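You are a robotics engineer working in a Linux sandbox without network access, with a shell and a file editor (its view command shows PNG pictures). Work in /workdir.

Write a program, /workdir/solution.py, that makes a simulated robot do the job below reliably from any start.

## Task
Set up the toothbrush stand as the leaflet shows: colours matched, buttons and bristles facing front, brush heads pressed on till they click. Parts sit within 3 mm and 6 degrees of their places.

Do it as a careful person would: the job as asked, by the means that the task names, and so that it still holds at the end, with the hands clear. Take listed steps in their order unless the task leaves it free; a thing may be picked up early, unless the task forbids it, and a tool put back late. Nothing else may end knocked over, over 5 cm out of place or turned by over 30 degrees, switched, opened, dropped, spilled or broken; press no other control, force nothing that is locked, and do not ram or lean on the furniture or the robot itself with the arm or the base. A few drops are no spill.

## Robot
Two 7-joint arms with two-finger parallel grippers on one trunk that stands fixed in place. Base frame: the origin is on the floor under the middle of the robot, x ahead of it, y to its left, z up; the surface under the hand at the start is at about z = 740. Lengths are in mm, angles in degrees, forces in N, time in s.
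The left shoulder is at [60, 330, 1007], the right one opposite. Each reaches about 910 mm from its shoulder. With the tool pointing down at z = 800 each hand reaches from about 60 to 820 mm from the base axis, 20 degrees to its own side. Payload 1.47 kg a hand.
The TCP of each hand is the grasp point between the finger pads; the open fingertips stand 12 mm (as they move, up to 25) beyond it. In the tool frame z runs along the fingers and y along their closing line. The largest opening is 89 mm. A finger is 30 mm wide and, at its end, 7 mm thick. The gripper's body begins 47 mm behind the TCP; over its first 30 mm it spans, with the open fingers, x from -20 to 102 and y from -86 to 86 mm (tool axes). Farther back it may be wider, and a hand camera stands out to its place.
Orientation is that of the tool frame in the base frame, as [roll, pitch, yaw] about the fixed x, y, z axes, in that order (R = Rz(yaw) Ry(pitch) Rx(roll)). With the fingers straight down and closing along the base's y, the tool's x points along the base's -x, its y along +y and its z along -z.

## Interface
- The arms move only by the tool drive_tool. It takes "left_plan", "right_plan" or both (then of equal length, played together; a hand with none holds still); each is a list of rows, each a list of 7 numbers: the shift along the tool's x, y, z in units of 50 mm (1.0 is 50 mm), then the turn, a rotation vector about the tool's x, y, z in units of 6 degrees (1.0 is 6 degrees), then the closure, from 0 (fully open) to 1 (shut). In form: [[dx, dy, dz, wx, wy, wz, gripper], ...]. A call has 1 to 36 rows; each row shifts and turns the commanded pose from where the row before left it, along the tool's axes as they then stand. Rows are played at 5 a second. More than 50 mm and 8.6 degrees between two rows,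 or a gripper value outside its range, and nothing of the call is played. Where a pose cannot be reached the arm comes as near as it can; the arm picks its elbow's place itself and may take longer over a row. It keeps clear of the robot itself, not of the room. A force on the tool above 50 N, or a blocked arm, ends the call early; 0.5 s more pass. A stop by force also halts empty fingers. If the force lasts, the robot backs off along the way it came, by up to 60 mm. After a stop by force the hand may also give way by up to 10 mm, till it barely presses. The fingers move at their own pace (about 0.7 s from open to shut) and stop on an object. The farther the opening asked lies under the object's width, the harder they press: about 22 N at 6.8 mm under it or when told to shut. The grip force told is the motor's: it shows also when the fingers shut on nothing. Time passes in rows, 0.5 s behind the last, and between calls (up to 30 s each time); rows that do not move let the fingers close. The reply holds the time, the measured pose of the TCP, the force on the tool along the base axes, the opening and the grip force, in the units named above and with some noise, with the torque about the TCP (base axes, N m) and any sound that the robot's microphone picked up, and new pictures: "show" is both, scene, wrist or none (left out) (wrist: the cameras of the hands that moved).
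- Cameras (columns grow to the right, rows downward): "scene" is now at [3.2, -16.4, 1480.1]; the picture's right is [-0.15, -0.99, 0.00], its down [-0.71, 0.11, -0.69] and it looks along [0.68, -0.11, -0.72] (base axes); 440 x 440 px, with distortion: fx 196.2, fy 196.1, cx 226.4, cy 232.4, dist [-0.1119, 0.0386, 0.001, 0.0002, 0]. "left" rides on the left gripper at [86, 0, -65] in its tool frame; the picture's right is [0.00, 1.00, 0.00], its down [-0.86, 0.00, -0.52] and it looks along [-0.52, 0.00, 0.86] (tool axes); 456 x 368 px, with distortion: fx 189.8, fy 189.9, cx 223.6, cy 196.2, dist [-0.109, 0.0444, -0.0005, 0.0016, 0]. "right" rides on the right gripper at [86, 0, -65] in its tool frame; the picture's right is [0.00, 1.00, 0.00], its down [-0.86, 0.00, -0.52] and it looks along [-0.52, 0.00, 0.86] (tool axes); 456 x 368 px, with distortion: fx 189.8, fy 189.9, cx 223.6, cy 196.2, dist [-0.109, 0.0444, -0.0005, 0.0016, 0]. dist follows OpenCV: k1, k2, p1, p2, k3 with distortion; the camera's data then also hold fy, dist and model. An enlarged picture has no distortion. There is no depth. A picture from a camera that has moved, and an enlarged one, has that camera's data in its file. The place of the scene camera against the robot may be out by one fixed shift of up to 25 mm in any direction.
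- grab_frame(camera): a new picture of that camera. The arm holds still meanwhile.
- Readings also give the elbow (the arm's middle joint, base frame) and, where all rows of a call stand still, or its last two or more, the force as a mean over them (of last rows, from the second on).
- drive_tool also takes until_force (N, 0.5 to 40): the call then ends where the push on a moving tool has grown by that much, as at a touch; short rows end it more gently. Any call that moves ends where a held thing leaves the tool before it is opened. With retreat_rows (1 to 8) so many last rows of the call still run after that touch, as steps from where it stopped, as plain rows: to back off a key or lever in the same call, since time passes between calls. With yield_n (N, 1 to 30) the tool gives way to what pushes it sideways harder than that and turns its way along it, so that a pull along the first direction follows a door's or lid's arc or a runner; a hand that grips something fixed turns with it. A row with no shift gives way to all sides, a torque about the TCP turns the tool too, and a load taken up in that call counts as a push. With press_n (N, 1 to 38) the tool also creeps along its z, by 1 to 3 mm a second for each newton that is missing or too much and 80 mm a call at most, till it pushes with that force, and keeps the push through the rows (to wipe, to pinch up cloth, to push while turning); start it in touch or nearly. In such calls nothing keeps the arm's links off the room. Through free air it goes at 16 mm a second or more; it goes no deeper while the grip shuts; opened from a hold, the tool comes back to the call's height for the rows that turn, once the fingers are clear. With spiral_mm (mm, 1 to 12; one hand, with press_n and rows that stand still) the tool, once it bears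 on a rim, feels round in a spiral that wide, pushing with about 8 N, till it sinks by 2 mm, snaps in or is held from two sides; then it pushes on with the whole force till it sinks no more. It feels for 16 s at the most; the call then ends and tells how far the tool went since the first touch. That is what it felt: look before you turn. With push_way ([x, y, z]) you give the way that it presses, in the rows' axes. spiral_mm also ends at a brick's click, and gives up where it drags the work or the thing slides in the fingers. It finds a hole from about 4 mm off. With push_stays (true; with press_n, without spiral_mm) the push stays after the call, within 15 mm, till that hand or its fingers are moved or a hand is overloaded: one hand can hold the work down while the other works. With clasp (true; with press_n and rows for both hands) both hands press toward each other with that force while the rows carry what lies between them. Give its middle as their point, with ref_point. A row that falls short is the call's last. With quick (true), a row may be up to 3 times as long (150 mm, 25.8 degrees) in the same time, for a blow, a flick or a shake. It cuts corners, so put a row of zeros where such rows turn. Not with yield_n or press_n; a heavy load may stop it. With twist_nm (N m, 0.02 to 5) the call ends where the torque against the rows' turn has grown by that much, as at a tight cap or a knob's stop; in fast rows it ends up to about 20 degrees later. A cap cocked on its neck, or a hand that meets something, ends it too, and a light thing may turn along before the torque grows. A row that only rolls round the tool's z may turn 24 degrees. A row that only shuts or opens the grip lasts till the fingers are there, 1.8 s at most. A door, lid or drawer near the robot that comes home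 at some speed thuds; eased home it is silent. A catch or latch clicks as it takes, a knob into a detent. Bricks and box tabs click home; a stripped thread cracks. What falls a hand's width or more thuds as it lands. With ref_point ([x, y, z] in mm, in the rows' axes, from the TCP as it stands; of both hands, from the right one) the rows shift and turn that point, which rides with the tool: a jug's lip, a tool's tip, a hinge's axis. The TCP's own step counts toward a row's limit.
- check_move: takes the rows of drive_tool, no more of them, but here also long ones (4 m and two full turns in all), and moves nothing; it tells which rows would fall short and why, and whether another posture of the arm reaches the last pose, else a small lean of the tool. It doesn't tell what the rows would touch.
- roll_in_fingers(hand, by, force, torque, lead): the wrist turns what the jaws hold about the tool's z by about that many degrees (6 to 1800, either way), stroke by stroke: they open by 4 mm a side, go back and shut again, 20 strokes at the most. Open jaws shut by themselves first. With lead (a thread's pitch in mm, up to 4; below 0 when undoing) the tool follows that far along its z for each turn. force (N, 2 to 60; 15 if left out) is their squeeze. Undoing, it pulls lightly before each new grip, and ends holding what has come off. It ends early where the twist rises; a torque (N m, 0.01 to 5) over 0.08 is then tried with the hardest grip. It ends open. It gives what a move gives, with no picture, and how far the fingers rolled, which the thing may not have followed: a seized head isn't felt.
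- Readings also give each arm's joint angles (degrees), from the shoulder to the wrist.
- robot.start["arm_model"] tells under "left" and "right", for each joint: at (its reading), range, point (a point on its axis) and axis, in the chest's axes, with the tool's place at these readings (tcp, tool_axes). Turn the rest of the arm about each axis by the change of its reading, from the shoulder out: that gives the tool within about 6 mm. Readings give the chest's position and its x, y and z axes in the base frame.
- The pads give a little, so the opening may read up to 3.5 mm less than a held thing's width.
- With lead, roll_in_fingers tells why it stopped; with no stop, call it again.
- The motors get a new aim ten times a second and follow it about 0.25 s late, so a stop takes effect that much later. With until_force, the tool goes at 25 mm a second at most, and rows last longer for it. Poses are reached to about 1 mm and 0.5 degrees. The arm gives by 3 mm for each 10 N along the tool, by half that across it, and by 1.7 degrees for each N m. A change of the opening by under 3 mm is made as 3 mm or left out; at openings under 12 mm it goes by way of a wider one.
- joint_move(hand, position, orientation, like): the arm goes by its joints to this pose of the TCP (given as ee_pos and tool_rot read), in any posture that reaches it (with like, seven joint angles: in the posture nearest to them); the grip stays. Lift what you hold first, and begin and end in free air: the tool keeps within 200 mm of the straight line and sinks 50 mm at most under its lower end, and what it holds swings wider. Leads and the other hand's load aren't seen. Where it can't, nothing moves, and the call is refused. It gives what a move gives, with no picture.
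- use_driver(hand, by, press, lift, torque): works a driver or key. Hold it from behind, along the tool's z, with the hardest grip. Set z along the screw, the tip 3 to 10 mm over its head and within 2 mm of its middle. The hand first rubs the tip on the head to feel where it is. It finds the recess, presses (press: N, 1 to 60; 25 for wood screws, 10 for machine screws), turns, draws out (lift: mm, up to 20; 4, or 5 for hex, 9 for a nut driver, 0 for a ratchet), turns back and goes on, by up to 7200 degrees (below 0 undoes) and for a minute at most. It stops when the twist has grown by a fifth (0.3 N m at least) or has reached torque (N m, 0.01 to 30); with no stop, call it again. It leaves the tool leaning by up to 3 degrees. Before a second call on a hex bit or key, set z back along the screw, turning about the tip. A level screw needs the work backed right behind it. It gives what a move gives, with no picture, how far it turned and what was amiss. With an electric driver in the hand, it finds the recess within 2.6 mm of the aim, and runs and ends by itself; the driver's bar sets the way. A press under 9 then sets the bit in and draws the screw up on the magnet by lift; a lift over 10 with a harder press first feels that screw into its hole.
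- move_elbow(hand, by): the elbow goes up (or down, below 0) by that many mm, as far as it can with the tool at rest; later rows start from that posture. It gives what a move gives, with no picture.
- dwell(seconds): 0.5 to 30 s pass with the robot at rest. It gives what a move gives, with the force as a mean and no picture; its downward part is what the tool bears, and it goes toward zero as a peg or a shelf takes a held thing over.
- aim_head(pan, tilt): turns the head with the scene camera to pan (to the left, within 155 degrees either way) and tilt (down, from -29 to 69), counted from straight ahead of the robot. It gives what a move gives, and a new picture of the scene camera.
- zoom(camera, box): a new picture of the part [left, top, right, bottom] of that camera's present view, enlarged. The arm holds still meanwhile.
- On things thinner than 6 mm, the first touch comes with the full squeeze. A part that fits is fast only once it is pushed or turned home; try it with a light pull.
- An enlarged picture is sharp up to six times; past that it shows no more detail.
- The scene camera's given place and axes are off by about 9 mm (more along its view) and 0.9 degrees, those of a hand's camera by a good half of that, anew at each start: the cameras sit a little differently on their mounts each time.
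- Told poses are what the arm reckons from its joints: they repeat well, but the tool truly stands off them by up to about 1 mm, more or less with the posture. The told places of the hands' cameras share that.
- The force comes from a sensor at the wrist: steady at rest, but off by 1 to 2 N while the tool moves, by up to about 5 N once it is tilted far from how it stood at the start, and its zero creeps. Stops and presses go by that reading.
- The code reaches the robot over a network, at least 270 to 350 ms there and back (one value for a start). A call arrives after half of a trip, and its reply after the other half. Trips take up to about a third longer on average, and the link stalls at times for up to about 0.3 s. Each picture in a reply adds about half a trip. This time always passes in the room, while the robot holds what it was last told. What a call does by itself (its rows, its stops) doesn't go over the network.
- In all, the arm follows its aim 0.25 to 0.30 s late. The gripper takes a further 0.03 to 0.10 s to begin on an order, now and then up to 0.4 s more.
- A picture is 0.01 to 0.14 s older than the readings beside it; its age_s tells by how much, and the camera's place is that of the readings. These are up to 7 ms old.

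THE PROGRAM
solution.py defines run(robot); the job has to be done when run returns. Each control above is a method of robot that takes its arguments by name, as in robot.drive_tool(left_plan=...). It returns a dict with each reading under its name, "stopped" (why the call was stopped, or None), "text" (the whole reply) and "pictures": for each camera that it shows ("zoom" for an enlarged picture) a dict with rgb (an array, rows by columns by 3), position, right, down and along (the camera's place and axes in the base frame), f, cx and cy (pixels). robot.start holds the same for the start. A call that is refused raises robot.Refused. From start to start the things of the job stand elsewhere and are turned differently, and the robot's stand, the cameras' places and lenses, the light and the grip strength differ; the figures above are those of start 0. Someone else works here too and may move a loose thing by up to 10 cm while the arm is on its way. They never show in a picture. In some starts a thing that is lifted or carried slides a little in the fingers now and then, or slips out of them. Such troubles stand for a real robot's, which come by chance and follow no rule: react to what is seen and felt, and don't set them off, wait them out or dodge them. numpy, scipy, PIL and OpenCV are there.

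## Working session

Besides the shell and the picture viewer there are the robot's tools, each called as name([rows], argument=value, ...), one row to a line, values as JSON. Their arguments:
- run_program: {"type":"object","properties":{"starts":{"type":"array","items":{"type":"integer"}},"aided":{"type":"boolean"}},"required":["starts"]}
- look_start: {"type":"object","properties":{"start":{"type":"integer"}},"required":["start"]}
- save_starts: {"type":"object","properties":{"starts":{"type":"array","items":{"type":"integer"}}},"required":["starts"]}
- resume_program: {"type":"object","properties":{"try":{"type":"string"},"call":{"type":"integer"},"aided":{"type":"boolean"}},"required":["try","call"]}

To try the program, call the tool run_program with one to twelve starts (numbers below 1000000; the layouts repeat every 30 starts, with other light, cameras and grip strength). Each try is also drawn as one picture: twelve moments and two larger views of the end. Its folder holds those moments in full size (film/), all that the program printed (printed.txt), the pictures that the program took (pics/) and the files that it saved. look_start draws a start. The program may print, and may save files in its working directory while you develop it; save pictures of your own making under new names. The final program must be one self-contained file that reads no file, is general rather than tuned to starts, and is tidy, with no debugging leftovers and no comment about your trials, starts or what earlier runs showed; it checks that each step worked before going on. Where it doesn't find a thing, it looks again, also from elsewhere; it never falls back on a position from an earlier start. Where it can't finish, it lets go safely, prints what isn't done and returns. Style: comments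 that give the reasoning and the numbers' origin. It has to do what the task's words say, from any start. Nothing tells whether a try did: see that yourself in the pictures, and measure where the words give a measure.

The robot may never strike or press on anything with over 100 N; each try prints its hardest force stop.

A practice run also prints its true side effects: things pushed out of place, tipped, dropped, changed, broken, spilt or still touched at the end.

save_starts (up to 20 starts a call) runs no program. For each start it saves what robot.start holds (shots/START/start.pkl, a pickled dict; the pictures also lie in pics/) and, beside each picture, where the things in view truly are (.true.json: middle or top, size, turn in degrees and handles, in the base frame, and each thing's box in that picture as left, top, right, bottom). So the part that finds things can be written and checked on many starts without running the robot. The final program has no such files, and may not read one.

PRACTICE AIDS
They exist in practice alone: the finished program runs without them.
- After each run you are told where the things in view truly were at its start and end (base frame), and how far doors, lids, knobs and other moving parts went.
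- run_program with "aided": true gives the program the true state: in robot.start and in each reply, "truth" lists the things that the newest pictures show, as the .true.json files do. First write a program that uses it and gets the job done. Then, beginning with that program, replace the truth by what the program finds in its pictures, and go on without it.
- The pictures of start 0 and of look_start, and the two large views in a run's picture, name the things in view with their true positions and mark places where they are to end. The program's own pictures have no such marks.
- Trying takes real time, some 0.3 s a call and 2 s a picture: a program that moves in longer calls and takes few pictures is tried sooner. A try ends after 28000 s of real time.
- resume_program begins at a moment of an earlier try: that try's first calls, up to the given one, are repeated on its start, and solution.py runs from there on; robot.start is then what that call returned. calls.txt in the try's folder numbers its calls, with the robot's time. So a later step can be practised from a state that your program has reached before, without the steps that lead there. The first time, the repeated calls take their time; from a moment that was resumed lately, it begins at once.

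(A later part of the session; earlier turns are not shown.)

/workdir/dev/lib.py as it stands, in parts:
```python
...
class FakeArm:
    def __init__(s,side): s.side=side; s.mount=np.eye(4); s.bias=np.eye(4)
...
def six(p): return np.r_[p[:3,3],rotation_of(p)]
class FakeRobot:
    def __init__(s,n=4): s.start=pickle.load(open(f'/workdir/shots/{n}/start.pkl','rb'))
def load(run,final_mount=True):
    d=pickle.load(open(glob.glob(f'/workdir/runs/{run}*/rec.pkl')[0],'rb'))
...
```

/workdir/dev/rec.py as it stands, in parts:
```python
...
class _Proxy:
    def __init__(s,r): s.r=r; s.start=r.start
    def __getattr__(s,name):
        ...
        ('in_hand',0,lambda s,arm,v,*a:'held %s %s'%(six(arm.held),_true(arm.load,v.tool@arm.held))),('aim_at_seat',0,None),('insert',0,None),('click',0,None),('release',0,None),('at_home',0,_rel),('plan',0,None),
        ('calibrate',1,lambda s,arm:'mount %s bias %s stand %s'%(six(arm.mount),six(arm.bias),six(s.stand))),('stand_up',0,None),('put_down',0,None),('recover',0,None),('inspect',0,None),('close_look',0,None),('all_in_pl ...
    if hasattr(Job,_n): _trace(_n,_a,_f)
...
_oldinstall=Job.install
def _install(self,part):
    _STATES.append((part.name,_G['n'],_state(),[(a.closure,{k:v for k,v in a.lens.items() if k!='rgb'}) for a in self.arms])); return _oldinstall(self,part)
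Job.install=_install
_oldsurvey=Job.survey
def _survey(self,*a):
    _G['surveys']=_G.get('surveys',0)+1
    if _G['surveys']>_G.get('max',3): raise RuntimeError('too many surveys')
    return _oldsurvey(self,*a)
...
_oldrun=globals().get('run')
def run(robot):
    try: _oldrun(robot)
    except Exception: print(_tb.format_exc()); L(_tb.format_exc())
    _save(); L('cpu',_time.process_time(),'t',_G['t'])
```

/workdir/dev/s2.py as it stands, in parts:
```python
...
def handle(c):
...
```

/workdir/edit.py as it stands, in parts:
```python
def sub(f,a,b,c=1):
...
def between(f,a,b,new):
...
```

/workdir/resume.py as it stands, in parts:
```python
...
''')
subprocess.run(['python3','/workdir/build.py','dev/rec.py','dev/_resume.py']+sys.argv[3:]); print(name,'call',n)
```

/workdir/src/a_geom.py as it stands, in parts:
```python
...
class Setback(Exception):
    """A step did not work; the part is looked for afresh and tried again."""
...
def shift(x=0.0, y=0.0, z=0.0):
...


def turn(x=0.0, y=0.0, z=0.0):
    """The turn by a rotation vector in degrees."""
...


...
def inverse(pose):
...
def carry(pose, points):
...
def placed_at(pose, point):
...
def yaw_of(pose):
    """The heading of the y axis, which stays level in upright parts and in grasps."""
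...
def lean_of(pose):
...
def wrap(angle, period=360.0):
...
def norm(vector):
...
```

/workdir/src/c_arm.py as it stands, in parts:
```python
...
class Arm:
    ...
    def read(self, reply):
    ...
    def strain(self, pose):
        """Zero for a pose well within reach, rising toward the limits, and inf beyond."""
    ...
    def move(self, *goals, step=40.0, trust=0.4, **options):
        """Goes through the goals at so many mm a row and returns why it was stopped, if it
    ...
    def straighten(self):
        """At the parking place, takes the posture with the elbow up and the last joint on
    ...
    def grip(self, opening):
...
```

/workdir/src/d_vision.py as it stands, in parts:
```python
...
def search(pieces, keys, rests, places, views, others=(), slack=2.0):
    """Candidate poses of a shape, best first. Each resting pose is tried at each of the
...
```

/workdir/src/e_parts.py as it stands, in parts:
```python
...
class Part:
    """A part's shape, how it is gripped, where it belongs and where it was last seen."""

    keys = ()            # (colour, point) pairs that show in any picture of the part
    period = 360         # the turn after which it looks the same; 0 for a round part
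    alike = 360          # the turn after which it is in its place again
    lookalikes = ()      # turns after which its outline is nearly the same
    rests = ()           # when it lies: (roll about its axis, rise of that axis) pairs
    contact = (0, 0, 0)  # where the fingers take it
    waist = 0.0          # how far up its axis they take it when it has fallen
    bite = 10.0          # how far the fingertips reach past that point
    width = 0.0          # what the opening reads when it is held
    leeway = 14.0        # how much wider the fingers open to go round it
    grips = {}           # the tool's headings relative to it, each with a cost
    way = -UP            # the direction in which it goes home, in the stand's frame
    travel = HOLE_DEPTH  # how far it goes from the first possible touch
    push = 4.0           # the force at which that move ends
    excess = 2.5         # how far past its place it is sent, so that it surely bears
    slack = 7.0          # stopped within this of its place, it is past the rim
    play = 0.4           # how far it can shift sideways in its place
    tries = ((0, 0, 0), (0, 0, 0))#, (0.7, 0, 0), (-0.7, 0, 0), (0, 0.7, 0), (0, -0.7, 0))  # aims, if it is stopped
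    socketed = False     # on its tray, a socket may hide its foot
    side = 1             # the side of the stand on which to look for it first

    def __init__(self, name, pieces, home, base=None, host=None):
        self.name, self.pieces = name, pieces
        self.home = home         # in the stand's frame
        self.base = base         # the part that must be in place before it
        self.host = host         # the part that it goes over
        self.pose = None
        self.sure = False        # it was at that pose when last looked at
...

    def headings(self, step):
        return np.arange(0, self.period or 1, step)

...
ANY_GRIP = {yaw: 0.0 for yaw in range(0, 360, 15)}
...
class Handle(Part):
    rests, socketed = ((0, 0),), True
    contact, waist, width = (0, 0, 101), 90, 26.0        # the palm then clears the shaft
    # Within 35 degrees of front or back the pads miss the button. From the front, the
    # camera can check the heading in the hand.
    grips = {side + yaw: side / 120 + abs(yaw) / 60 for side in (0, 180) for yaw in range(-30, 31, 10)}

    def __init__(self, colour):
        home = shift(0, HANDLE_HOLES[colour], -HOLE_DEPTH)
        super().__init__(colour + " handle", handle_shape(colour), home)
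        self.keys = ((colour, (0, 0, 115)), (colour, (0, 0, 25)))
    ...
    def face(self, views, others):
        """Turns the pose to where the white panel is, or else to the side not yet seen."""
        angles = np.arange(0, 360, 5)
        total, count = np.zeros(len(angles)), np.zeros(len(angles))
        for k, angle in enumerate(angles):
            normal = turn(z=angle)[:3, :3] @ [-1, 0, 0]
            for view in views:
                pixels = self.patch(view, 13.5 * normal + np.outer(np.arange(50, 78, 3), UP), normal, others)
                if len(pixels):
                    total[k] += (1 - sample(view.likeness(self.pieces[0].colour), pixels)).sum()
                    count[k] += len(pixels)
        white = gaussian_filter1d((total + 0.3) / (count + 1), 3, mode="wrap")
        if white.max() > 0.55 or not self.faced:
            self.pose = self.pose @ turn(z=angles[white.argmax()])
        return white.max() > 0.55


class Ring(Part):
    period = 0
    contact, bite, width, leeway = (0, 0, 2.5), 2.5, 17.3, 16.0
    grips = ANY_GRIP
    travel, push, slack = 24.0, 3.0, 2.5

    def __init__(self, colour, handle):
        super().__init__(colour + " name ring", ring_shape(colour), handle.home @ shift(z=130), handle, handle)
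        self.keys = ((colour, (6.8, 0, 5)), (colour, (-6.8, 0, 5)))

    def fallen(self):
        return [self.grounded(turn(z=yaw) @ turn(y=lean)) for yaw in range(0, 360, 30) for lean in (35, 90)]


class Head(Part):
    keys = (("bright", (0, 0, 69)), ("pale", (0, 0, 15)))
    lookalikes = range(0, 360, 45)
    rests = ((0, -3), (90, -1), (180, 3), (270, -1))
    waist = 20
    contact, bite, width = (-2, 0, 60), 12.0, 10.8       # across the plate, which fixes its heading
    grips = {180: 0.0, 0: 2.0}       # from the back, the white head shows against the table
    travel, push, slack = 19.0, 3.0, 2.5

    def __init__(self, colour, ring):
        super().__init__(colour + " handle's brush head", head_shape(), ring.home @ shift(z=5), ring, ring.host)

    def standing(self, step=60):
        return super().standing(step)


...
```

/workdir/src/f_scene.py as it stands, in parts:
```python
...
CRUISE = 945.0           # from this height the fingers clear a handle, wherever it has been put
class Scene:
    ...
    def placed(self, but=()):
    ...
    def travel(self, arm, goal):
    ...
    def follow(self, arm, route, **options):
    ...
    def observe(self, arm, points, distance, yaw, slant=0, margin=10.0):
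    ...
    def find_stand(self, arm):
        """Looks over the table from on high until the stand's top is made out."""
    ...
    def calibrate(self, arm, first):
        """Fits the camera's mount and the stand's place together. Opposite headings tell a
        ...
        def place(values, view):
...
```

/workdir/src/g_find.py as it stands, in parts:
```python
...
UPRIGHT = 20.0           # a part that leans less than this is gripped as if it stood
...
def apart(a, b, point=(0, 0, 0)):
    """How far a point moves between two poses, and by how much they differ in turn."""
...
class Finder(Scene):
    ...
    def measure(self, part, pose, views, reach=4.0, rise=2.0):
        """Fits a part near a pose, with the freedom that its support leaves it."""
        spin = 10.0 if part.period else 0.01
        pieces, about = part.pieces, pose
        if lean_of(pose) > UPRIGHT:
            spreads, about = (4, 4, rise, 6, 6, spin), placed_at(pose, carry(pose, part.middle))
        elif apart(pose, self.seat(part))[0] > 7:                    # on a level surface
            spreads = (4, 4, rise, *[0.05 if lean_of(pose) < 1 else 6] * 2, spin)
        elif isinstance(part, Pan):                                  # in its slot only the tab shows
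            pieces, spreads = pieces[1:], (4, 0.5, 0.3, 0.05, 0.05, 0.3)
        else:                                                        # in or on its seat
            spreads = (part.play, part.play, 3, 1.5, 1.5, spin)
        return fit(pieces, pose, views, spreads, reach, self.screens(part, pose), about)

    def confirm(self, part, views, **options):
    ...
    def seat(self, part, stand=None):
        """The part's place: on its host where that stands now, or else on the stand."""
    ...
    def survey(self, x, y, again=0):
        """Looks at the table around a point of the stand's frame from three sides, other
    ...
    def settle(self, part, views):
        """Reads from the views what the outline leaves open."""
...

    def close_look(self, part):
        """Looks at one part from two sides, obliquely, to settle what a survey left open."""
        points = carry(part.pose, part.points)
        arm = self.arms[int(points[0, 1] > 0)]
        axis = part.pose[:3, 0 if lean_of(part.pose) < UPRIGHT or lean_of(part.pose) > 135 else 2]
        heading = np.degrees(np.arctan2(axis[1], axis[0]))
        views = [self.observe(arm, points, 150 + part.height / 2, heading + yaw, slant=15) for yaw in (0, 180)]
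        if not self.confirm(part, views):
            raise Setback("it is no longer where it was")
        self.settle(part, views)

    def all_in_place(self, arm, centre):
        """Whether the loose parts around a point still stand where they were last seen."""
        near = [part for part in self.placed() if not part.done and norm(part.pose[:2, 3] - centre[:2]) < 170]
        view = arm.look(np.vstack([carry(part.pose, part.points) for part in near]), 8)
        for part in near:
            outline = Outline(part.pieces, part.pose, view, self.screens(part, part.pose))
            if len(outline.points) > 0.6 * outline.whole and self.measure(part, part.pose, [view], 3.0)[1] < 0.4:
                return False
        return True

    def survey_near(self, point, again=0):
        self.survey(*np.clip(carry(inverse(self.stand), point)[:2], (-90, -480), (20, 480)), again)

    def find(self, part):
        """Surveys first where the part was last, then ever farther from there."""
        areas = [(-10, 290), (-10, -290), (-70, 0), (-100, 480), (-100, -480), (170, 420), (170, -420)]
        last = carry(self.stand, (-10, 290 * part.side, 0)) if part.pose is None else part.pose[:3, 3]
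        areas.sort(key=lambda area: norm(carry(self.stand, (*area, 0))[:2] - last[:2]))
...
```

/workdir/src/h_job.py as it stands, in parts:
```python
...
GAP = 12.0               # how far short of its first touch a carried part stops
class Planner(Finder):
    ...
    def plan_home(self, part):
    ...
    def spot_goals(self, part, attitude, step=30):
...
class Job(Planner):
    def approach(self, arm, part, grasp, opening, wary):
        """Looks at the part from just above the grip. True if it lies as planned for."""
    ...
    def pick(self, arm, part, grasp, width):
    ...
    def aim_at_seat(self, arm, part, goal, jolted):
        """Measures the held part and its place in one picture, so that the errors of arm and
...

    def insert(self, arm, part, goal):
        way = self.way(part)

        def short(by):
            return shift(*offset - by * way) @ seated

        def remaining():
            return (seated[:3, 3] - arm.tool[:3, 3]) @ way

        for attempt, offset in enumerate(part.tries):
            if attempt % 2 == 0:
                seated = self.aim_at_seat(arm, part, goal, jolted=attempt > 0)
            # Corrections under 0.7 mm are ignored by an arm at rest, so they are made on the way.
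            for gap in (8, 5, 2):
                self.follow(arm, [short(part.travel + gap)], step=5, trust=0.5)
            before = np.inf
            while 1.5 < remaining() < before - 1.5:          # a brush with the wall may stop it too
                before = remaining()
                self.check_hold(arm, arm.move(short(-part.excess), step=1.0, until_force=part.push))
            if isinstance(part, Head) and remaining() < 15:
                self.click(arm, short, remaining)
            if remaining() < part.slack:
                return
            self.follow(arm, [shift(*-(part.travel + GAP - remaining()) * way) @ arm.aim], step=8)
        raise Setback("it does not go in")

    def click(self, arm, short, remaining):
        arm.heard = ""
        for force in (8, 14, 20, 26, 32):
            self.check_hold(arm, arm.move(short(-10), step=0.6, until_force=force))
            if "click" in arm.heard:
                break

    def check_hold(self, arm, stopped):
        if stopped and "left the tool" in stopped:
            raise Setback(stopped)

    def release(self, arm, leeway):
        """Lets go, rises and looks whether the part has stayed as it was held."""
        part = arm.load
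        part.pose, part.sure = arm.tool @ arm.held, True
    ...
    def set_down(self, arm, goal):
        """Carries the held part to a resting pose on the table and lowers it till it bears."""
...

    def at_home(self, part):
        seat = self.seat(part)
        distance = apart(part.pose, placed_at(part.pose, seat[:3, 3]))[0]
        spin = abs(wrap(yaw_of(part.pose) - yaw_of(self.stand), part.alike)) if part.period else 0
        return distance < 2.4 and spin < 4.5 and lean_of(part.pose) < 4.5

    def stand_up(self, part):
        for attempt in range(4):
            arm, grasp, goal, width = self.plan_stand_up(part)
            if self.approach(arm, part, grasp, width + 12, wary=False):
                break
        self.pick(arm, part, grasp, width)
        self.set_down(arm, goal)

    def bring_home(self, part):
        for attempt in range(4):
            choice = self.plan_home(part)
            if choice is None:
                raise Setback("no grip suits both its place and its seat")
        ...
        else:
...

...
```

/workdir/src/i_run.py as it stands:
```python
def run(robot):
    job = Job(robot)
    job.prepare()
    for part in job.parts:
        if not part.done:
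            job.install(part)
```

```bash
cd /workdir
python3 - <<'E'
from edit import *
sub('src/e_parts.py',"tries = ((0, 0, 0), (0, 0, 0))#, (0.7, 0, 0), (-0.7, 0, 0), (0, 0.7, 0), (0, -0.7, 0))  # aims, if it is stopped",
"""# The offsets to aim at, one after the other, as long as it is stopped at the rim.
    tries = [(0, 0, 0)] + [(x * k, y * k, 0) for k in (0.8, 1.5) for x, y in ((1, 0), (-1, 0), (0, 1), (0, -1))]""")
sub('src/e_parts.py',"""17.3, 16.0
    grips = ANY_GRIP""","""17.3, 16.0
    grips = {yaw: 1.5 * (yaw % 90 > 0) for yaw in ANY_GRIP}          # square to the tray it stays level""")
sub('src/e_parts.py',"""    side = 1             # the side""","""    shown = 0            # the heading from which a camera sees it best in its place
    side = 1             # the side""")
sub('src/e_parts.py',"""    grips = {180: 0.0, 0: 2.0}       # from the back, the white head shows against the table
""","""    grips, shown = {180: 0.0, 0: 2.0}, 180               # from the back it shows against the table
""")
sub('src/e_parts.py',"""        if white.max() > 0.55 or not self.faced:
            self.pose = self.pose @ turn(z=angles[white.argmax()])
""","""        angle = wrap(angles[white.argmax()])
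        if not self.faced or (white.max() > 0.55 and abs(angle) > 10):
            self.pose = self.pose @ turn(z=angle)
""")
sub('src/g_find.py',"""        else:                                                        # in or on its seat
            spreads = (part.play, part.play, 3, 1.5, 1.5, spin)
""","""        else:                                                        # a seat keeps it upright
            pose = about = placed_at(turn(z=yaw_of(pose)), pose[:3, 3])
            spreads = (part.play, part.play, 3, 0.2, 0.2, spin)
""")
between('src/g_find.py','    def close_look','    def all_in_place','''    def close_look(self, part):
        """Looks at one part obliquely, from two sides, to settle what a survey left open."""
        points = carry(part.pose, part.points)
        arm = self.arms[int(points[0, 1] > 0)]
        axis = part.pose[:3, 2 if UPRIGHT < lean_of(part.pose) < 135 else 0]
        heading = np.degrees(np.arctan2(axis[1], axis[0]))
        views = [self.observe(arm, points, 150 + part.height / 2, heading + yaw, slant=15) for yaw in (0, 180)]
        if self.confirm(part, views):
            self.settle(part, views)
        if not self.confirm(part, views):
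            raise Setback("it is no longer where it was")

    def check(self, part):
        """Looks at a part on the stand again, from a second side if the first does not show
        it. A head is seen to turn by the button of its handle."""
        before, points = part.pose, carry(part.pose, part.points)
        arm = max(self.arms, key=lambda arm: norm(arm.tool[:3, 3] - arm.park[:3, 3]))
        for yaw in (0, 40 * arm.sign):
            view = self.observe(arm, points, 150 + part.height / 2, yaw_of(self.stand) + part.shown + yaw, slant=15)
            if self.confirm(part, [view]):
                self.settle(part, [view])
                if self.confirm(part, [view]):
                    break
        for head in self.placed():
            if isinstance(head, Head) and head.host is part and head.done:
                head.pose = head.pose @ turn(z=yaw_of(part.pose) - yaw_of(before))

''')
between('src/h_job.py','    def insert','    def check_hold','''    def insert(self, arm, part, goal):
        for attempt, offset in enumerate(part.tries):
            if attempt in (0, 1, 5):
                seated = self.aim_at_seat(arm, part, goal, jolted=attempt > 0)
            tool = shift(*offset) @ seated
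            # Corrections under 0.7 mm are ignored by an arm at rest, so they are made on the way.
            for gap in (8, 5, 2):
                self.follow(arm, [shift(*-(part.travel + gap) * self.way(part)) @ tool], step=5, trust=0.5)
            if self.push_home(arm, part, tool):
                return
        raise Setback("it does not go in")

    def push_home(self, arm, part, seated):
        """Feeds the held part in until the tool is at `seated` and returns True, or backs out."""
        way = self.way(part)

        def remaining():
            return (seated[:3, 3] - arm.tool[:3, 3]) @ way

        before = np.inf
        while 1.5 < remaining() < before - 1.5:              # a brush with the wall may stop it too
            before = remaining()
            self.check_hold(arm, arm.move(shift(*part.excess * way) @ seated, step=1.0, until_force=part.push))
        if isinstance(part, Head) and remaining() < 15:      # the shaft begins to bind at 12.5 mm
            self.click(arm, part, seated)
            return True
        if remaining() < part.slack:
            return True
        self.follow(arm, [shift(*-(part.travel + GAP - remaining()) * way) @ arm.aim], step=8)
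        return False

    def click(self, arm, head, seated):
        """Presses harder each time until the catch is heard; a needlessly hard press makes the
        stand chatter. Arm and fingers give 0.65 mm for each newton."""
        arm.heard = ""
        for force in (14, 19, 25):
            goal = shift(z=-5 - 0.8 * force) @ seated
            step = norm(goal[:3, 3] - arm.aim[:3, 3]) / 35                # in a single call
            self.check_hold(arm, arm.move(goal, step=step, until_force=force))
            if "snap" in arm.heard or "click" in arm.heard:
                head.clicked = True
                break
        self.twist(arm, head)

    def twist(self, arm, part):
        """Turns the held part in its seat to face front. A handle turns with its head."""
        pose = arm.tool @ arm.held
        spin = turn(z=-self.heading_error(part, pose))
        if isinstance(part, Head):
            part.host.pose = part.host.pose @ spin
        self.follow(arm, [pose @ spin @ inverse(pose) @ arm.aim])

''')
between('src/h_job.py','    def at_home','    def stand_up','''    def heading_error(self, part, pose):
        return wrap(yaw_of(pose) - yaw_of(self.stand), part.alike) if part.period else 0.0

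    def is_seated(self, part):
        """The limits here and below leave a margin for measuring within 3 mm and 6 degrees."""
        return part.sure and apart(part.pose, self.seat(part))[0] < 2.4 and lean_of(part.pose) < 4.5

    def at_home(self, part):
        return self.is_seated(part) and abs(self.heading_error(part, part.pose)) < part.askew

''')
between('src/h_job.py','    def bring_home',None,'''    def fetch(self, part):
        """Grips the part so that it can go home. Returns the arm and the pose it is to take."""
        for attempt in range(4):
            choice = self.plan_home(part)
            if choice is None:
                raise Setback("no grip suits both its place and its seat")
            arm, grasp, goal = choice
            if self.approach(arm, part, grasp, part.width + part.leeway, wary=attempt == 0):
                break
        self.pick(arm, part, grasp, part.width)
        return arm, goal

    def bring_home(self, part):
        seated = self.is_seated(part) and isinstance(part, (Handle, Head, Hood, Tube))
        arm, goal = self.fetch(part)
        way, left = self.way(part), goal[:3, 3] - (arm.tool @ arm.held)[:3, 3]
        if seated:
            self.twist(arm, part)
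        elif norm(np.cross(left, way)) < 3 and left @ way < part.travel - 2:     # it is part way in
            if not self.push_home(arm, part, shift(*(left @ way) * way) @ arm.tool):
                self.insert(arm, part, goal)
        else:
            self.travel(arm, shift(*-(part.travel + GAP) * way) @ goal @ inverse(arm.held))
            self.insert(arm, part, goal)
        self.release(arm, part.leeway)

    def put_aside(self, arm):
        pose = arm.tool @ arm.held
        attitude = turn(z=yaw_of(pose)) if lean_of(pose) < UPRIGHT else placed_at(pose, (0, 0, 0))
        goals = [(cost + arm.strain(goal @ inverse(arm.held)) + apart(goal, pose)[1] / 100, goal)
                 for cost, goal in self.spot_goals(arm.load, attitude)]
        self.set_down(arm, min(goals, key=lambda option: option[0])[1])

    def recover(self):
        """Empties and raises the hands after a setback."""
        for arm in self.arms:
            part = arm.load
            if part and arm.opening > 3:
                self.attempt(part.name, self.put_aside, arm)
            if arm.load:
                part.pose, part.upset, arm.load = arm.tool @ arm.held, True, None
            if arm.closure == 1:
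                arm.grip(arm.opening + 16)
            arm.move(shift(z=max(CRUISE - arm.tool[2, 3], 10)) @ arm.aim, step=15)

    def attempt(self, name, action, *arguments):
        """Runs an action and tells whether it went through. Fits to pictures that show too
        little end in a ValueError."""
        try:
            action(*arguments)
        except (Setback, self.robot.Refused, ValueError) as setback:
            print(f"{name}: {setback}")
            return False
        return True

    def advance(self, part):
        """Takes the next step that brings the part toward its place."""
        if not part.sure:
            self.find(part)
        elif part.upset or not (part.faced or lean_of(part.pose) > UPRIGHT):
            self.close_look(part)
            part.upset, part.faced = False, lean_of(part.pose) < UPRIGHT
        elif lean_of(part.pose) > UPRIGHT:
            self.stand_up(part)
        elif not self.at_home(part):
            for hood in self.parts:
                if isinstance(hood, Hood) and hood.host is part and hood.done:
                    hood.done = False
                    self.put_aside(self.fetch(hood)[0])
            self.bring_home(part)
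            if isinstance(part, Handle):         # its button may have been on the far side
                self.check(part)
        else:
            part.done = True

    def install(self, part):
        setbacks = 0
        for _ in range(30):
            if part.done or setbacks > 7:
                break
            if not self.attempt(part.name, self.advance, part):
                setbacks += 1
                self.recover()

    def review(self, part):
        """Checks a finished part and strikes it off if it is no longer in its place. Where
        a handle has merely turned under its head, the head is struck off instead."""
        if part.done and self.attempt(part.name, self.check, part):
            head = next((head for head in self.parts if isinstance(head, Head) and head.host is part), None)
            if head and head.done and self.is_seated(part):
                head.done = self.at_home(head)
            else:
                part.done = self.at_home(part)

    def work(self):
        for part in self.parts:
            if not part.done and isinstance(part, (Head, Hood)):
                self.review(part.host.host or part.host)
            for needed in part.bases() + [part]:
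                try:
                    self.install(needed)
                except Lost as lost:
                    print(f"{needed.name}: {lost}")
                if not needed.done:
                    break

    def prepare(self):
        for arm in self.arms:
            self.follow(arm, [placed_at(arm.tool, (*arm.tool[:2, 3], 1080)), placed_at(arm.tool, arm.park[:3, 3])])
            arm.straighten()
        self.find_stand(self.arms[0])
        for arm in self.arms[::-1]:
            self.calibrate(arm, first=arm is self.arms[1])
            self.survey(-10, 290 * arm.sign)
''')
sub('src/h_job.py',"                head.clicked = True\n","")
sub('src/e_parts.py',"""    def headings(self, step):""","""    def bases(self):
        \"\"\"The parts that must be in place before it, from the lowest up.\"\"\"
        return self.base.bases() + [self.base] if self.base else []

    def headings(self, step):""")
sub('src/e_parts.py',"""    lookalikes = ()  ""","""    askew = 4.5          # the largest error of heading that is let pass
    lookalikes = ()  """)
sub('src/e_parts.py',"""    rests, socketed = ((0, 0),), True
    contact""","""    rests, socketed, askew = ((0, 0),), True, 3.5
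    contact""")
open('/workdir/src/i_run.py','w').write('''def run(robot):
    job = Job(robot)
    if any(job.attempt("getting ready", job.prepare) for _ in range(3)):
        for _ in range(3):
            job.work()
            for part in job.parts:
                job.review(part)
            if all(part.done for part in job.parts):
                break
        job.recover()
        for arm in job.arms:
            job.attempt("parking", job.straighten, arm)
    undone = [part.name for part in job.parts if not part.done]
    print("Not done: " + ", ".join(undone) if undone else "The toothbrush stand is set up.")
''')
sub('dev/rec.py',"('put_down',0,None),","('put_aside',0,None),('check',0,None),('review',0,None),('twist',0,None),('push_home',0,None),")
sub('dev/rec.py',"""def _install(self,part):
    _STATES""","""def _install(self,part):
    if part.done: return
    _STATES""")
sub('dev/rec.py',"_G.get('max',3)","_G.get('max',8)")
sub('dev/rec.py',"def __init__(s,r): s.r=r; s.start=r.start","def __init__(s,r): s.r=r; s.start=r.start; s.Refused=r.Refused")
sub('dev/lib.py',"class FakeRobot:\n","class FakeRobot:\n    Refused=KeyError\n")
E
python3 resume.py 015 "green handle's"
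```

```text
green handle's brush head call 290
```

resume_program(try="015_start3", call=290, aided=true)

```text
start 3: the program ran to its end; ended at 2149 s after 1284 calls; force stops 0; side effects: none; picture: runs/017_start3/film.png
truly, at the start (base frame, mm): toothbrush handle middle [515.0, 405.0, 821.0], turned -115.0 degrees; name ring middle [315.0, 325.0, 754.0], turned -90.0 degrees; bristle hood middle [400.0, 433.0, 756.0], turned 51.0 degrees; toothbrush handle middle [515.0, 325.0, 821.0], turned -75.0 degrees; name ring middle [315.0, 485.0, 754.0], turned -90.0 degrees; bristle hood middle [377.0, 325.0, 756.0], turned -90.0 degrees; toothbrush handle middle [515.0, 485.0, 821.0], turned -60.0 degrees; name ring middle [315.0, 405.0, 754.0], turned -90.0 degrees; bristle hood middle [377.0, 485.0, 756.0], turned -90.0 degrees; drip pan middle [334.0, -175.0, 751.0], turned -90.0 degrees; mint paste tube middle [485.0, -95.0, 806.0], turned -90.0 degrees; sand timer middle [409.0, -195.0, 787.0], turned -112.0 degrees; rinsing beaker middle [485.0, -245.0, 782.0], turned -90.0 degrees; click-on brush head middle [443.0, 485.0, 780.0], turned -90.0 degrees; click-on brush head middle [443.0, 405.0, 780.0], turned -90.0 degrees; click-on brush head middle [443.0, 325.0, 780.0], turned -90.0 degrees
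truly, at the end (base frame, mm): toothbrush handle middle [426.0, 187.0, 840.0], turned -93.0 degrees; name ring middle [426.0, 188.0, 896.0], turned -101.0 degrees; bristle hood middle [421.0, 188.0, 961.0], turned 89.0 degrees; toothbrush handle middle [426.0, 115.0, 840.0], turned -89.0 degrees; name ring middle [426.0, 115.0, 896.0], turned -147.0 degrees; bristle hood middle [423.0, 116.0, 961.0], turned -88.0 degrees; toothbrush handle middle [426.0, 43.0, 840.0], turned -89.0 degrees; name ring middle [427.0, 44.0, 896.0], turned -142.0 degrees; bristle hood middle [422.0, 44.0, 961.0], turned -92.0 degrees; drip pan middle [416.0, 115.0, 753.0], turned -91.0 degrees; mint paste tube middle [490.0, 201.0, 826.0], turned -90.0 degrees; sand timer middle [491.0, 141.0, 806.0], turned -82.0 degrees; rinsing beaker middle [490.0, 61.0, 819.0], turned -60.0 degrees; click-on brush head middle [423.0, 187.0, 934.0], turned -92.0 degrees; click-on brush head middle [424.0, 115.0, 934.0], turned -89.0 degrees; click-on brush head middle [424.0, 43.0, 934.0], turned -90.0 degrees
drip pan: no place to look from
sand timer: no place to look from
drip pan: no place to look from
sand timer: no place to look from
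blue handle: no grip suits both its place and its seat
blue handle: no grip suits both its place and its seat
blue handle: no grip suits both its place and its seat
blue handle: no grip suits both its place and its seat
blue handle: no grip suits both its place and its seat
blue handle: no grip suits both its place and its seat
blue handle: no grip suits both its place and its seat
blue handle: no grip suits both its place and its seat
blue handle: no grip suits both its place and its seat
blue handle: no grip suits both its place and its seat
blue handle: no grip suits both its place and its seat
blue handle: no grip suits both its place and its seat
blue handle: no grip suits both its place and its seat
blue handle: no grip suits both its place and its seat
blue handle: no grip suits both its place and its seat
blue handle: no grip suits both its place and its seat
drip pan: no place to look from
sand timer: no place to look from
Not done: blue handle, blue handle's brush head, green hood, blue hood
```

```bash
cd /workdir; cat > dev/lg.py <<'E'
"""lg.py RUN regex_start [n lines] [drop regex]: condensed log"""
import sys,glob,re
f=glob.glob(f'/workdir/runs/{sys.argv[1]}*/log.txt')[0]
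L=open(f).read().split('\n')
k=int(sys.argv[5]) if len(sys.argv)>5 else 0
i=[i for i,l in enumerate(L) if re.search(sys.argv[2],l)][k]
drop=sys.argv[4] if len(sys.argv)>4 and sys.argv[4] else r'^\s*# \d+ t [\d.]+ (drive|joint) . \d+  \[[^\]]*\] F \[[^\]]*\] w [\d.]+\s*$|> (at_home|confirm|ground|in_hand|all_in|plan|seek|push_home|insert|aim_at|pick|release|approach)|< (ground|all_in|approach True|plan|pick|aim_at|push_home True)'
out=[]
for l in L[i:]:
    if re.search(drop,l): continue
    l=re.sub(r'pose \[[^\]]*\] ','',l); l=re.sub(r'\s+',' ',l.strip()).replace('[ ','[').replace("'until_force': ",'uf').replace("handle's brush ",'')
    out.append(l[:150])
    if len(out)>=int(sys.argv[3]): break
print('\n'.join(out))
E
python3 dev/lg.py 017 'install green hood' 75
```

```text
> install green hood
< at_home False off seat [-35.29 442.4 -202.61 -0.02 -0.09 178.15] | off home [-44.56 441.51 -202.15 -0.01 0. 179.41]
view 24 call 411
view 25 call 414
fit [2.55 -2.22 -0.63 0. -0. 0.96] 0.99
< confirm True yaw -179.7 mine-true [1.49 0.72 0.12] dyaw -179.7 tilt 0
# 416 t 740.2 drive l 8 {uf4} [376.7 487.6 777.3] F [-0.1 0.1 -0.3] w 30.1
view 26 call 420
fit [0.18 -0.01 0.79 -0.04 -0.05 0.02] 0.91
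< in_hand None held [-0.16 0.02 32.42 -0.32 179.85 -0.1 ] mine-true [1.01 -0.35 0.08] dyaw 179.3 tilt 1
fit [-0.02 -0.06 -0.01 -0.05 0.02 -0.02] 0.88
# 424 t 755.6 drive l 28 {uf3.0} [423.9 43.8 1002.5] F [-0.3 0. 0.2] w 16.3 stopped in row 6
# 425 t 757.1 drive l 26 {uf3.0} [424.2 44.3 1002.5] F [-0.2 -0.1 0. ] w 16.3 stopped in row 3
< push_home False
view 27 call 427
fit [0.61 -0.01 -0.5 -0.03 -1. 0.01] 1.00
< in_hand None held [-0.77 0.01 32.91 -0.3 178.86 -0.05] mine-true [1.15 0.52 -0.72] dyaw 179.2 tilt 1
fit [0.06 -0.09 -0.01 0.02 0.01 0.02] 0.92
# 431 t 763.9 drive l 28 {uf3.0} [424.1 43.6 1002.6] F [-0.2 0.1 0.2] w 16.3 stopped in row 6
# 432 t 765.4 drive l 25 {uf3.0} [424.2 43.4 1002.6] F [-0.1 -0.1 0.3] w 16.3 stopped in row 4
< push_home False
# 437 t 771.8 drive l 28 {uf3.0} [422.7 43.7 1002.7] F [-0.3 -0.2 0.2] w 16.3 stopped in row 6
# 438 t 773.3 drive l 25 {uf3.0} [422.8 43.6 1002.7] F [-0.3 -0.2 0.3] w 16.3 stopped in row 3
< push_home False
# 443 t 779.5 drive l 28 {uf3.0} [423.2 44.4 1002.5] F [-0.2 -0.1 0. ] w 16.3 stopped in row 5
# 444 t 781.1 drive l 25 {uf3.0} [423.6 44.9 1002.6] F [-0.1 -0.3 0.3] w 16.3 stopped in row 4
< push_home False
# 449 t 787.5 drive l 28 {uf3.0} [423.6 42.9 1002.6] F [-0.3 -0.2 -0.1] w 16.3 stopped in row 6
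# 450 t 789.0 drive l 25 {uf3.0} [423.9 42.5 1002.6] F [-0.3 0.1 0. ] w 16.3 stopped in row 3
< push_home False
view 28 call 452
fit [-0.2 -0.01 0.07 -0.03 0.33 0.01] 1.00
< in_hand None held [-0.57 0.01 32.85 -0.29 179.19 -0.01] mine-true [0.9 -0.58 -1.05] dyaw -179.8 tilt 1
fit [0.04 -0.42 -0.01 0.1 0.01 -0.01] 0.93
# 456 t 795.8 drive l 28 {uf3.0} [425.6 43.3 1002.6] F [-0.4 -0.2 -0.4] w 16.3 stopped in row 6
# 457 t 797.3 drive l 25 {uf3.0} [425.9 43.8 1002.6] F [-0.3 0. 0.2] w 16.3 stopped in row 4
< push_home False
# 462 t 803.9 drive l 28 {uf3.0} [422.8 43.6 1002.5] F [-0.2 -0.1 0.2] w 16.3 stopped in row 6
# 463 t 805.5 drive l 25 {uf3.0} [421.7 43.5 1002.7] F [-0.2 0. 0.2] w 16.3 stopped in row 4
< push_home False
# 468 t 811.7 drive l 28 {uf3.0} [423.6 44.9 1002.4] F [-0.3 0. 0.2] w 16.3 stopped in row 6
# 469 t 813.2 drive l 25 {uf3.0} [423.6 45.6 1002.7] F [-0.3 0.1 0.1] w 16.3 stopped in row 3
< push_home False
# 474 t 824.1 drive l 28 {uf3.0} [424.5 41.5 980.7] F [-0.2 -0.1 0.1] w 16.3 stopped in row 28
view 29 call 477
fit [0.18 -0.95 0.74 0. -0. 0.71] 1.00
< confirm True yaw -178.2 mine-true [1.08 0.49 -0.01] dyaw -179.2 tilt 1
< at_home True off seat [0.77 -0.96 1.22 0.07 -0.04 -179.3 ] | off home [1.39 -1.38 2.09 -0.01 -0.01 -178.06]
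< install None cpu 4.4
> review pink handle
> check pink handle
view 30 call 480
fit [-0. 0.07 -0.41 0.02 -0.01 0.05] 0.94
< confirm True yaw -0.4 mine-true [-0.06 1.31 0.43] dyaw -0.4 tilt 0
fit [0. 0.03 -0.03 0.03 -0.01 0.06] 0.95
< confirm True yaw -0.4 mine-true [-0.06 1.32 0.4 ] dyaw -0.4 tilt 0
< at_home True off seat [0.05 0.17 -0.71 -0.18 0.02 0.26] | off home [-0.91 0.59 -0.32 -0.15 0.02 -0.01]
> install pink hood
< at_home False off seat [-44.05 209.85 -201.53 0.14 -0.01 -2.16] | off home [-44.97 210.04 -202.39 -0.01 0.01 -2.17]
view 31 call 484
view 32 call 487
fit [-1.67 2.2 -0.15 -0. 0. 1.97] 0.98
< confirm True yaw -0.3 mine-true [1.71 1.28 0.36] dyaw -0.3 tilt 0
# 489 t 849.2 drive l 8 {uf4} [376.9 328.3 776.7] F [-0.2 -0.1 -0.5] w 30.4
view 33 call 493
fit [-0.11 -0.01 0.81 -0.02 0.03 -0.01] 0.95
< in_hand None held [-0.28 0.01 31.99 179.97 0.01 0.06] mine-true [1.1 -0.81 0.31] dyaw -0.2 tilt 1
fit [-0.06 0.02 -0. 0. 0.01 0.06] 0.90
# 497 t 862.1 drive l 28 {uf3.0} [422.5 116.9 1002.2] F [-0.3 0. 0. ] w 16.3 stopped in row 4
< push_home False
view 34 call 499
fit [-0.34 0. -0.36 -0. 0.56 0. ] 0.95
< in_hand None held [-0.62 0.01 32.35 179.97 0. 0.94] mine-true [1.18 -0.51 -0.75] dyaw -0.2 tilt 1
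fit [0.02 -0.18 -0.01 -0.03 0.01 0.06] 0.89
# 503 t 868.4 drive l 28 {uf3.0} [423.4 116.5 1002.2] F [-0.2 0. -0.3] w 16.3 stopped in row 4
```

```bash
cd /workdir; python3 dev/lg.py 017 'install pink hood' 400 | grep -E "push_home|uf3" | sed -n 1,60p | awk '/uf3/{printf "%s %s %s | ", $9,$10,$11} END{print ""}'; python3 dev/lg.py 017 'review drip pan' 150 | grep -v "^fit\|^> check\|^view" | cut -c1-125 | head -75
```

```text
[422.5 116.9 1002.2] | [423.4 116.5 1002.2] | [421.8 116.6 1001.8] | [421.9 116. 1002.1] | [423.1 117.4 1002.1] | [422.6 117.9 1002.1] | [422.5 116. 1002.2] | [422.5 115.8 1001.9] | [423.7 116.4 1002. | [421. 116.1 1002. | [422.6 117.5 1001.9] | [422.7 118. 1002. | [422. 114.8 980.2] | [422.4 114.7 980.2] | [423.7 115.2 981.8] | [423.6 116.1 981.2] | [423.9 116.8 981.6] | [423.5 116.7 981.7] | [424.2 117. 981.1] | [423.3 116.6 982.2] | [424. 116.6 981.6] | [424. 116.8 982. | [423.4 116.6 982.5] | [423.9 116.9 981.4] | [423.8 117. 981.7] | [424.3 116.8 982.3] | [424. 116.7 982. | [423.8 117.2 981.9] | [424. 116.8 981.2] | [423. 116.7 981.8] | [424.6 117.2 982. | [423.6 116.6 981.6] | [423.6 116.9 982.2] | [423.6 117. 982. | [423.4 116.4 981.2] | [423.6 116.9 981.4] | [424. 117. 981.8] | [423.6 117.1 981.7] | [423.3 117.1 982. | [423.3 116.5 982. | [424. 116.9 981.2] | [423.5 116.4 981.9] | [423.6 117.1 981. | [421.7 188.4 1001.4] | [422.8 187.6 979.6] | [422.2 187.6 979.6] | 
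> review drip pan
< check RAISED Setback('no place to look from')
> review paste tube
< confirm False yaw -0.5 mine-true [1.05 1.97 0.55] dyaw -0.5 tilt 0
< confirm True yaw -0.3 mine-true [1.2 1.1 -0.19] dyaw -0.3 tilt 0
< confirm True yaw -0.3 mine-true [1.31 1.18 -0.33] dyaw -0.3 tilt 0
< at_home True off seat [-0.2 0.47 0.16 0.03 -0.01 -0.15] | off home [-0.2 0.47 0.16 0.03 -0.01 -0.15]
> review sand timer
< check RAISED Setback('no place to look from')
> review beaker
< confirm True yaw 30.2 mine-true [1. 0.72 -0.04] dyaw 0.2 tilt 0
< confirm True yaw 30.2 mine-true [1.01 0.74 -0.05] dyaw 0.2 tilt 0
< at_home True off seat [-0.24 0. 0.44 0. 0.01 30.31] | off home [-0.24 0. 0.44 0. 0.01 30.31]
> review green handle
< confirm True yaw 1.0 mine-true [0.46 1.16 0.64] dyaw -0.0 tilt 0
< confirm True yaw 1.0 mine-true [0.5 1.16 0.6 ] dyaw 0.0 tilt 0
< at_home True off seat [0.77 -0.67 0.26 0.05 0.04 -0.41] | off home [0.55 -0.32 0.87 0.02 0.05 0.71]
> review pink handle
< confirm True yaw -1.4 mine-true [-0.06 1.14 0.45] dyaw -0.4 tilt 0
< confirm True yaw -1.5 mine-true [-0.06 1.12 0.45] dyaw -0.5 tilt 0
< at_home True off seat [-0.03 0.17 -0.79 -0.24 0.05 0.39] | off home [-0.98 0.36 -0.34 -0.18 0.05 -0.99]
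> review blue handle
< confirm True yaw -1.5 mine-true [-0.29 1.14 0.62] dyaw 0.5 tilt 0
< confirm True yaw -1.7 mine-true [-0.28 1.1 0.61] dyaw 0.3 tilt 0
< at_home True off seat [0.07 -0.25 -1.49 -0.05 0.03 0.48] | off home [-1.24 -0.09 -0.88 0.01 0.04 -1.07]
> review green name ring
< confirm True yaw -60.2 mine-true [1.75 1.27 1.74] dyaw -8.2 tilt 0
< confirm True yaw -60.2 mine-true [1.93 1.26 1.34] dyaw -8.2 tilt 0
< at_home True off seat [0.97 0.04 1.24 0.03 0.01 -61.25] | off home [0.73 0.39 1.84 -0.01 0. -60.13]
> review pink name ring
< confirm True yaw -64.5 mine-true [1.34 0.5 0.57] dyaw -5.5 tilt 0
< confirm True yaw -64.5 mine-true [1.26 0.54 0.96] dyaw -5.5 tilt 0
< at_home True off seat [0.89 -0.5 1. -0.06 -0.03 -63.01] | off home [-0.08 -0.33 1.45 -0.01 0. -64.39]
> review blue name ring
< confirm True yaw -14.8 mine-true [1.55 1.04 0.1 ] dyaw -4.8 tilt 0
< confirm True yaw -14.8 mine-true [1.42 1.02 0.86] dyaw -4.8 tilt 0
< at_home True off seat [1.25 0.02 0.75 -0.06 -0.01 -13.17] | off home [-0.06 0.15 1.36 -0. 0. -14.72]
> review green head
< confirm True yaw 0.1 mine-true [1.98 0.87 1.13] dyaw 0.1 tilt 0
< confirm True yaw 0.5 mine-true [2.3 0.85 1.48] dyaw 0.5 tilt 0
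< at_home True off seat [1.14 -0.37 0.97 0.01 -0.01 -0.53] | off home [0.91 -0.01 1.58 -0.02 0. 0.59]
> review pink head
< confirm True yaw -2.6 mine-true [0.56 0.18 0.46] dyaw -1.6 tilt 0
< confirm True yaw -4.4 mine-true [0.57 0.2 0.52] dyaw -3.4 tilt 0
< at_home True off seat [-0.02 0.01 0.16 -0.06 0.01 -2.87] | off home [-0.97 0.2 0.61 -0.01 0.01 -4.25]
> review blue head
< confirm True yaw -2.3 mine-true [0.47 1.23 0.07] dyaw -2.3 tilt 0
< confirm True yaw 20.5 mine-true [0.57 0.58 0.12] dyaw 20.5 tilt 0
< at_home False off seat [0.08 0.17 -0.39 -0.08 0.02 22.19] | off home [-1.22 0.32 0.21 -0.02 0.01 20.64]
> review green hood
< confirm True yaw -179.9 mine-true [2.61 1.19 -2.44] dyaw -179.9 tilt 4
< confirm True yaw -179.9 mine-true [3.02 1.16 -3.13] dyaw -179.9 tilt 4
< at_home False off seat [1.42 -0.68 -2.61 -0.06 -0.03 179.61] | off home [2.34 -0.71 -1.03 0.05 0. -179.8 ]
> review pink hood
> review blue hood
< confirm True yaw -179.5 mine-true [1.83 0.87 -1.57] dyaw 1.5 tilt 0
< confirm True yaw -179.4 mine-true [2.53 1.08 -2.73] dyaw 1.6 tilt 0
< at_home True off seat [1.55 1.23 -0.63 -0.03 0.13 -179.25] | off home [1.55 1.23 -0.63 -0.03 0.13 -179.25]
> review blue handle
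< confirm True yaw -1.5 mine-true [-0.26 0.92 0.49] dyaw 0.5 tilt 0
< confirm True yaw -1.7 mine-true [-0.25 0.89 0.46] dyaw 0.3 tilt 0
< at_home True off seat [-1.29 0.08 0.46 0.05 0.01 -1.56] | off home [-1.29 0.08 0.46 0.05 0.01 -1.56]
> install blue head
< at_home False off seat [0.04 0.37 -0.25 -0.07 0.01 22.2 ] | off home [-1.22 0.32 0.21 -0.02 0.01 20.64]
< confirm True yaw 178.6 mine-true [1.36 0.54 -0.34] dyaw -0.4 tilt 0
# 1037 t 1475.0 drive l 7 {uf4} [422.7 189. 981.1] F [0.4 0. -0.4] w 30.4
> put_aside left
> set_down left
< in_hand None held [0.09 -0.66 33.91 0.27 179.95 0.25] mine-true [0.85 0.13 -0.11] dyaw -0.3 tilt 0
# 1043 t 1485.7 drive l 15 {uf2.5} [292.2 115.6 773.4] F [0.3 -0.3 -0.4] w 16.3 stopped in row 14
< confirm True yaw 178.4 mine-true [0.73 0.97 0.05] dyaw -0.6 tilt 0
< confirm True yaw 2.5 mine-true [0.5 1.08 -0.09] dyaw 2.5 tilt 0
< approach False
< confirm True yaw 0.5 mine-true [0.5 1.28 -0.21] dyaw 0.5 tilt 0
# 1059 t 1502.7 drive l 10 {uf4} [424.3 188.3 970.5] F [0.3 0. -0.2] w 24.3
```

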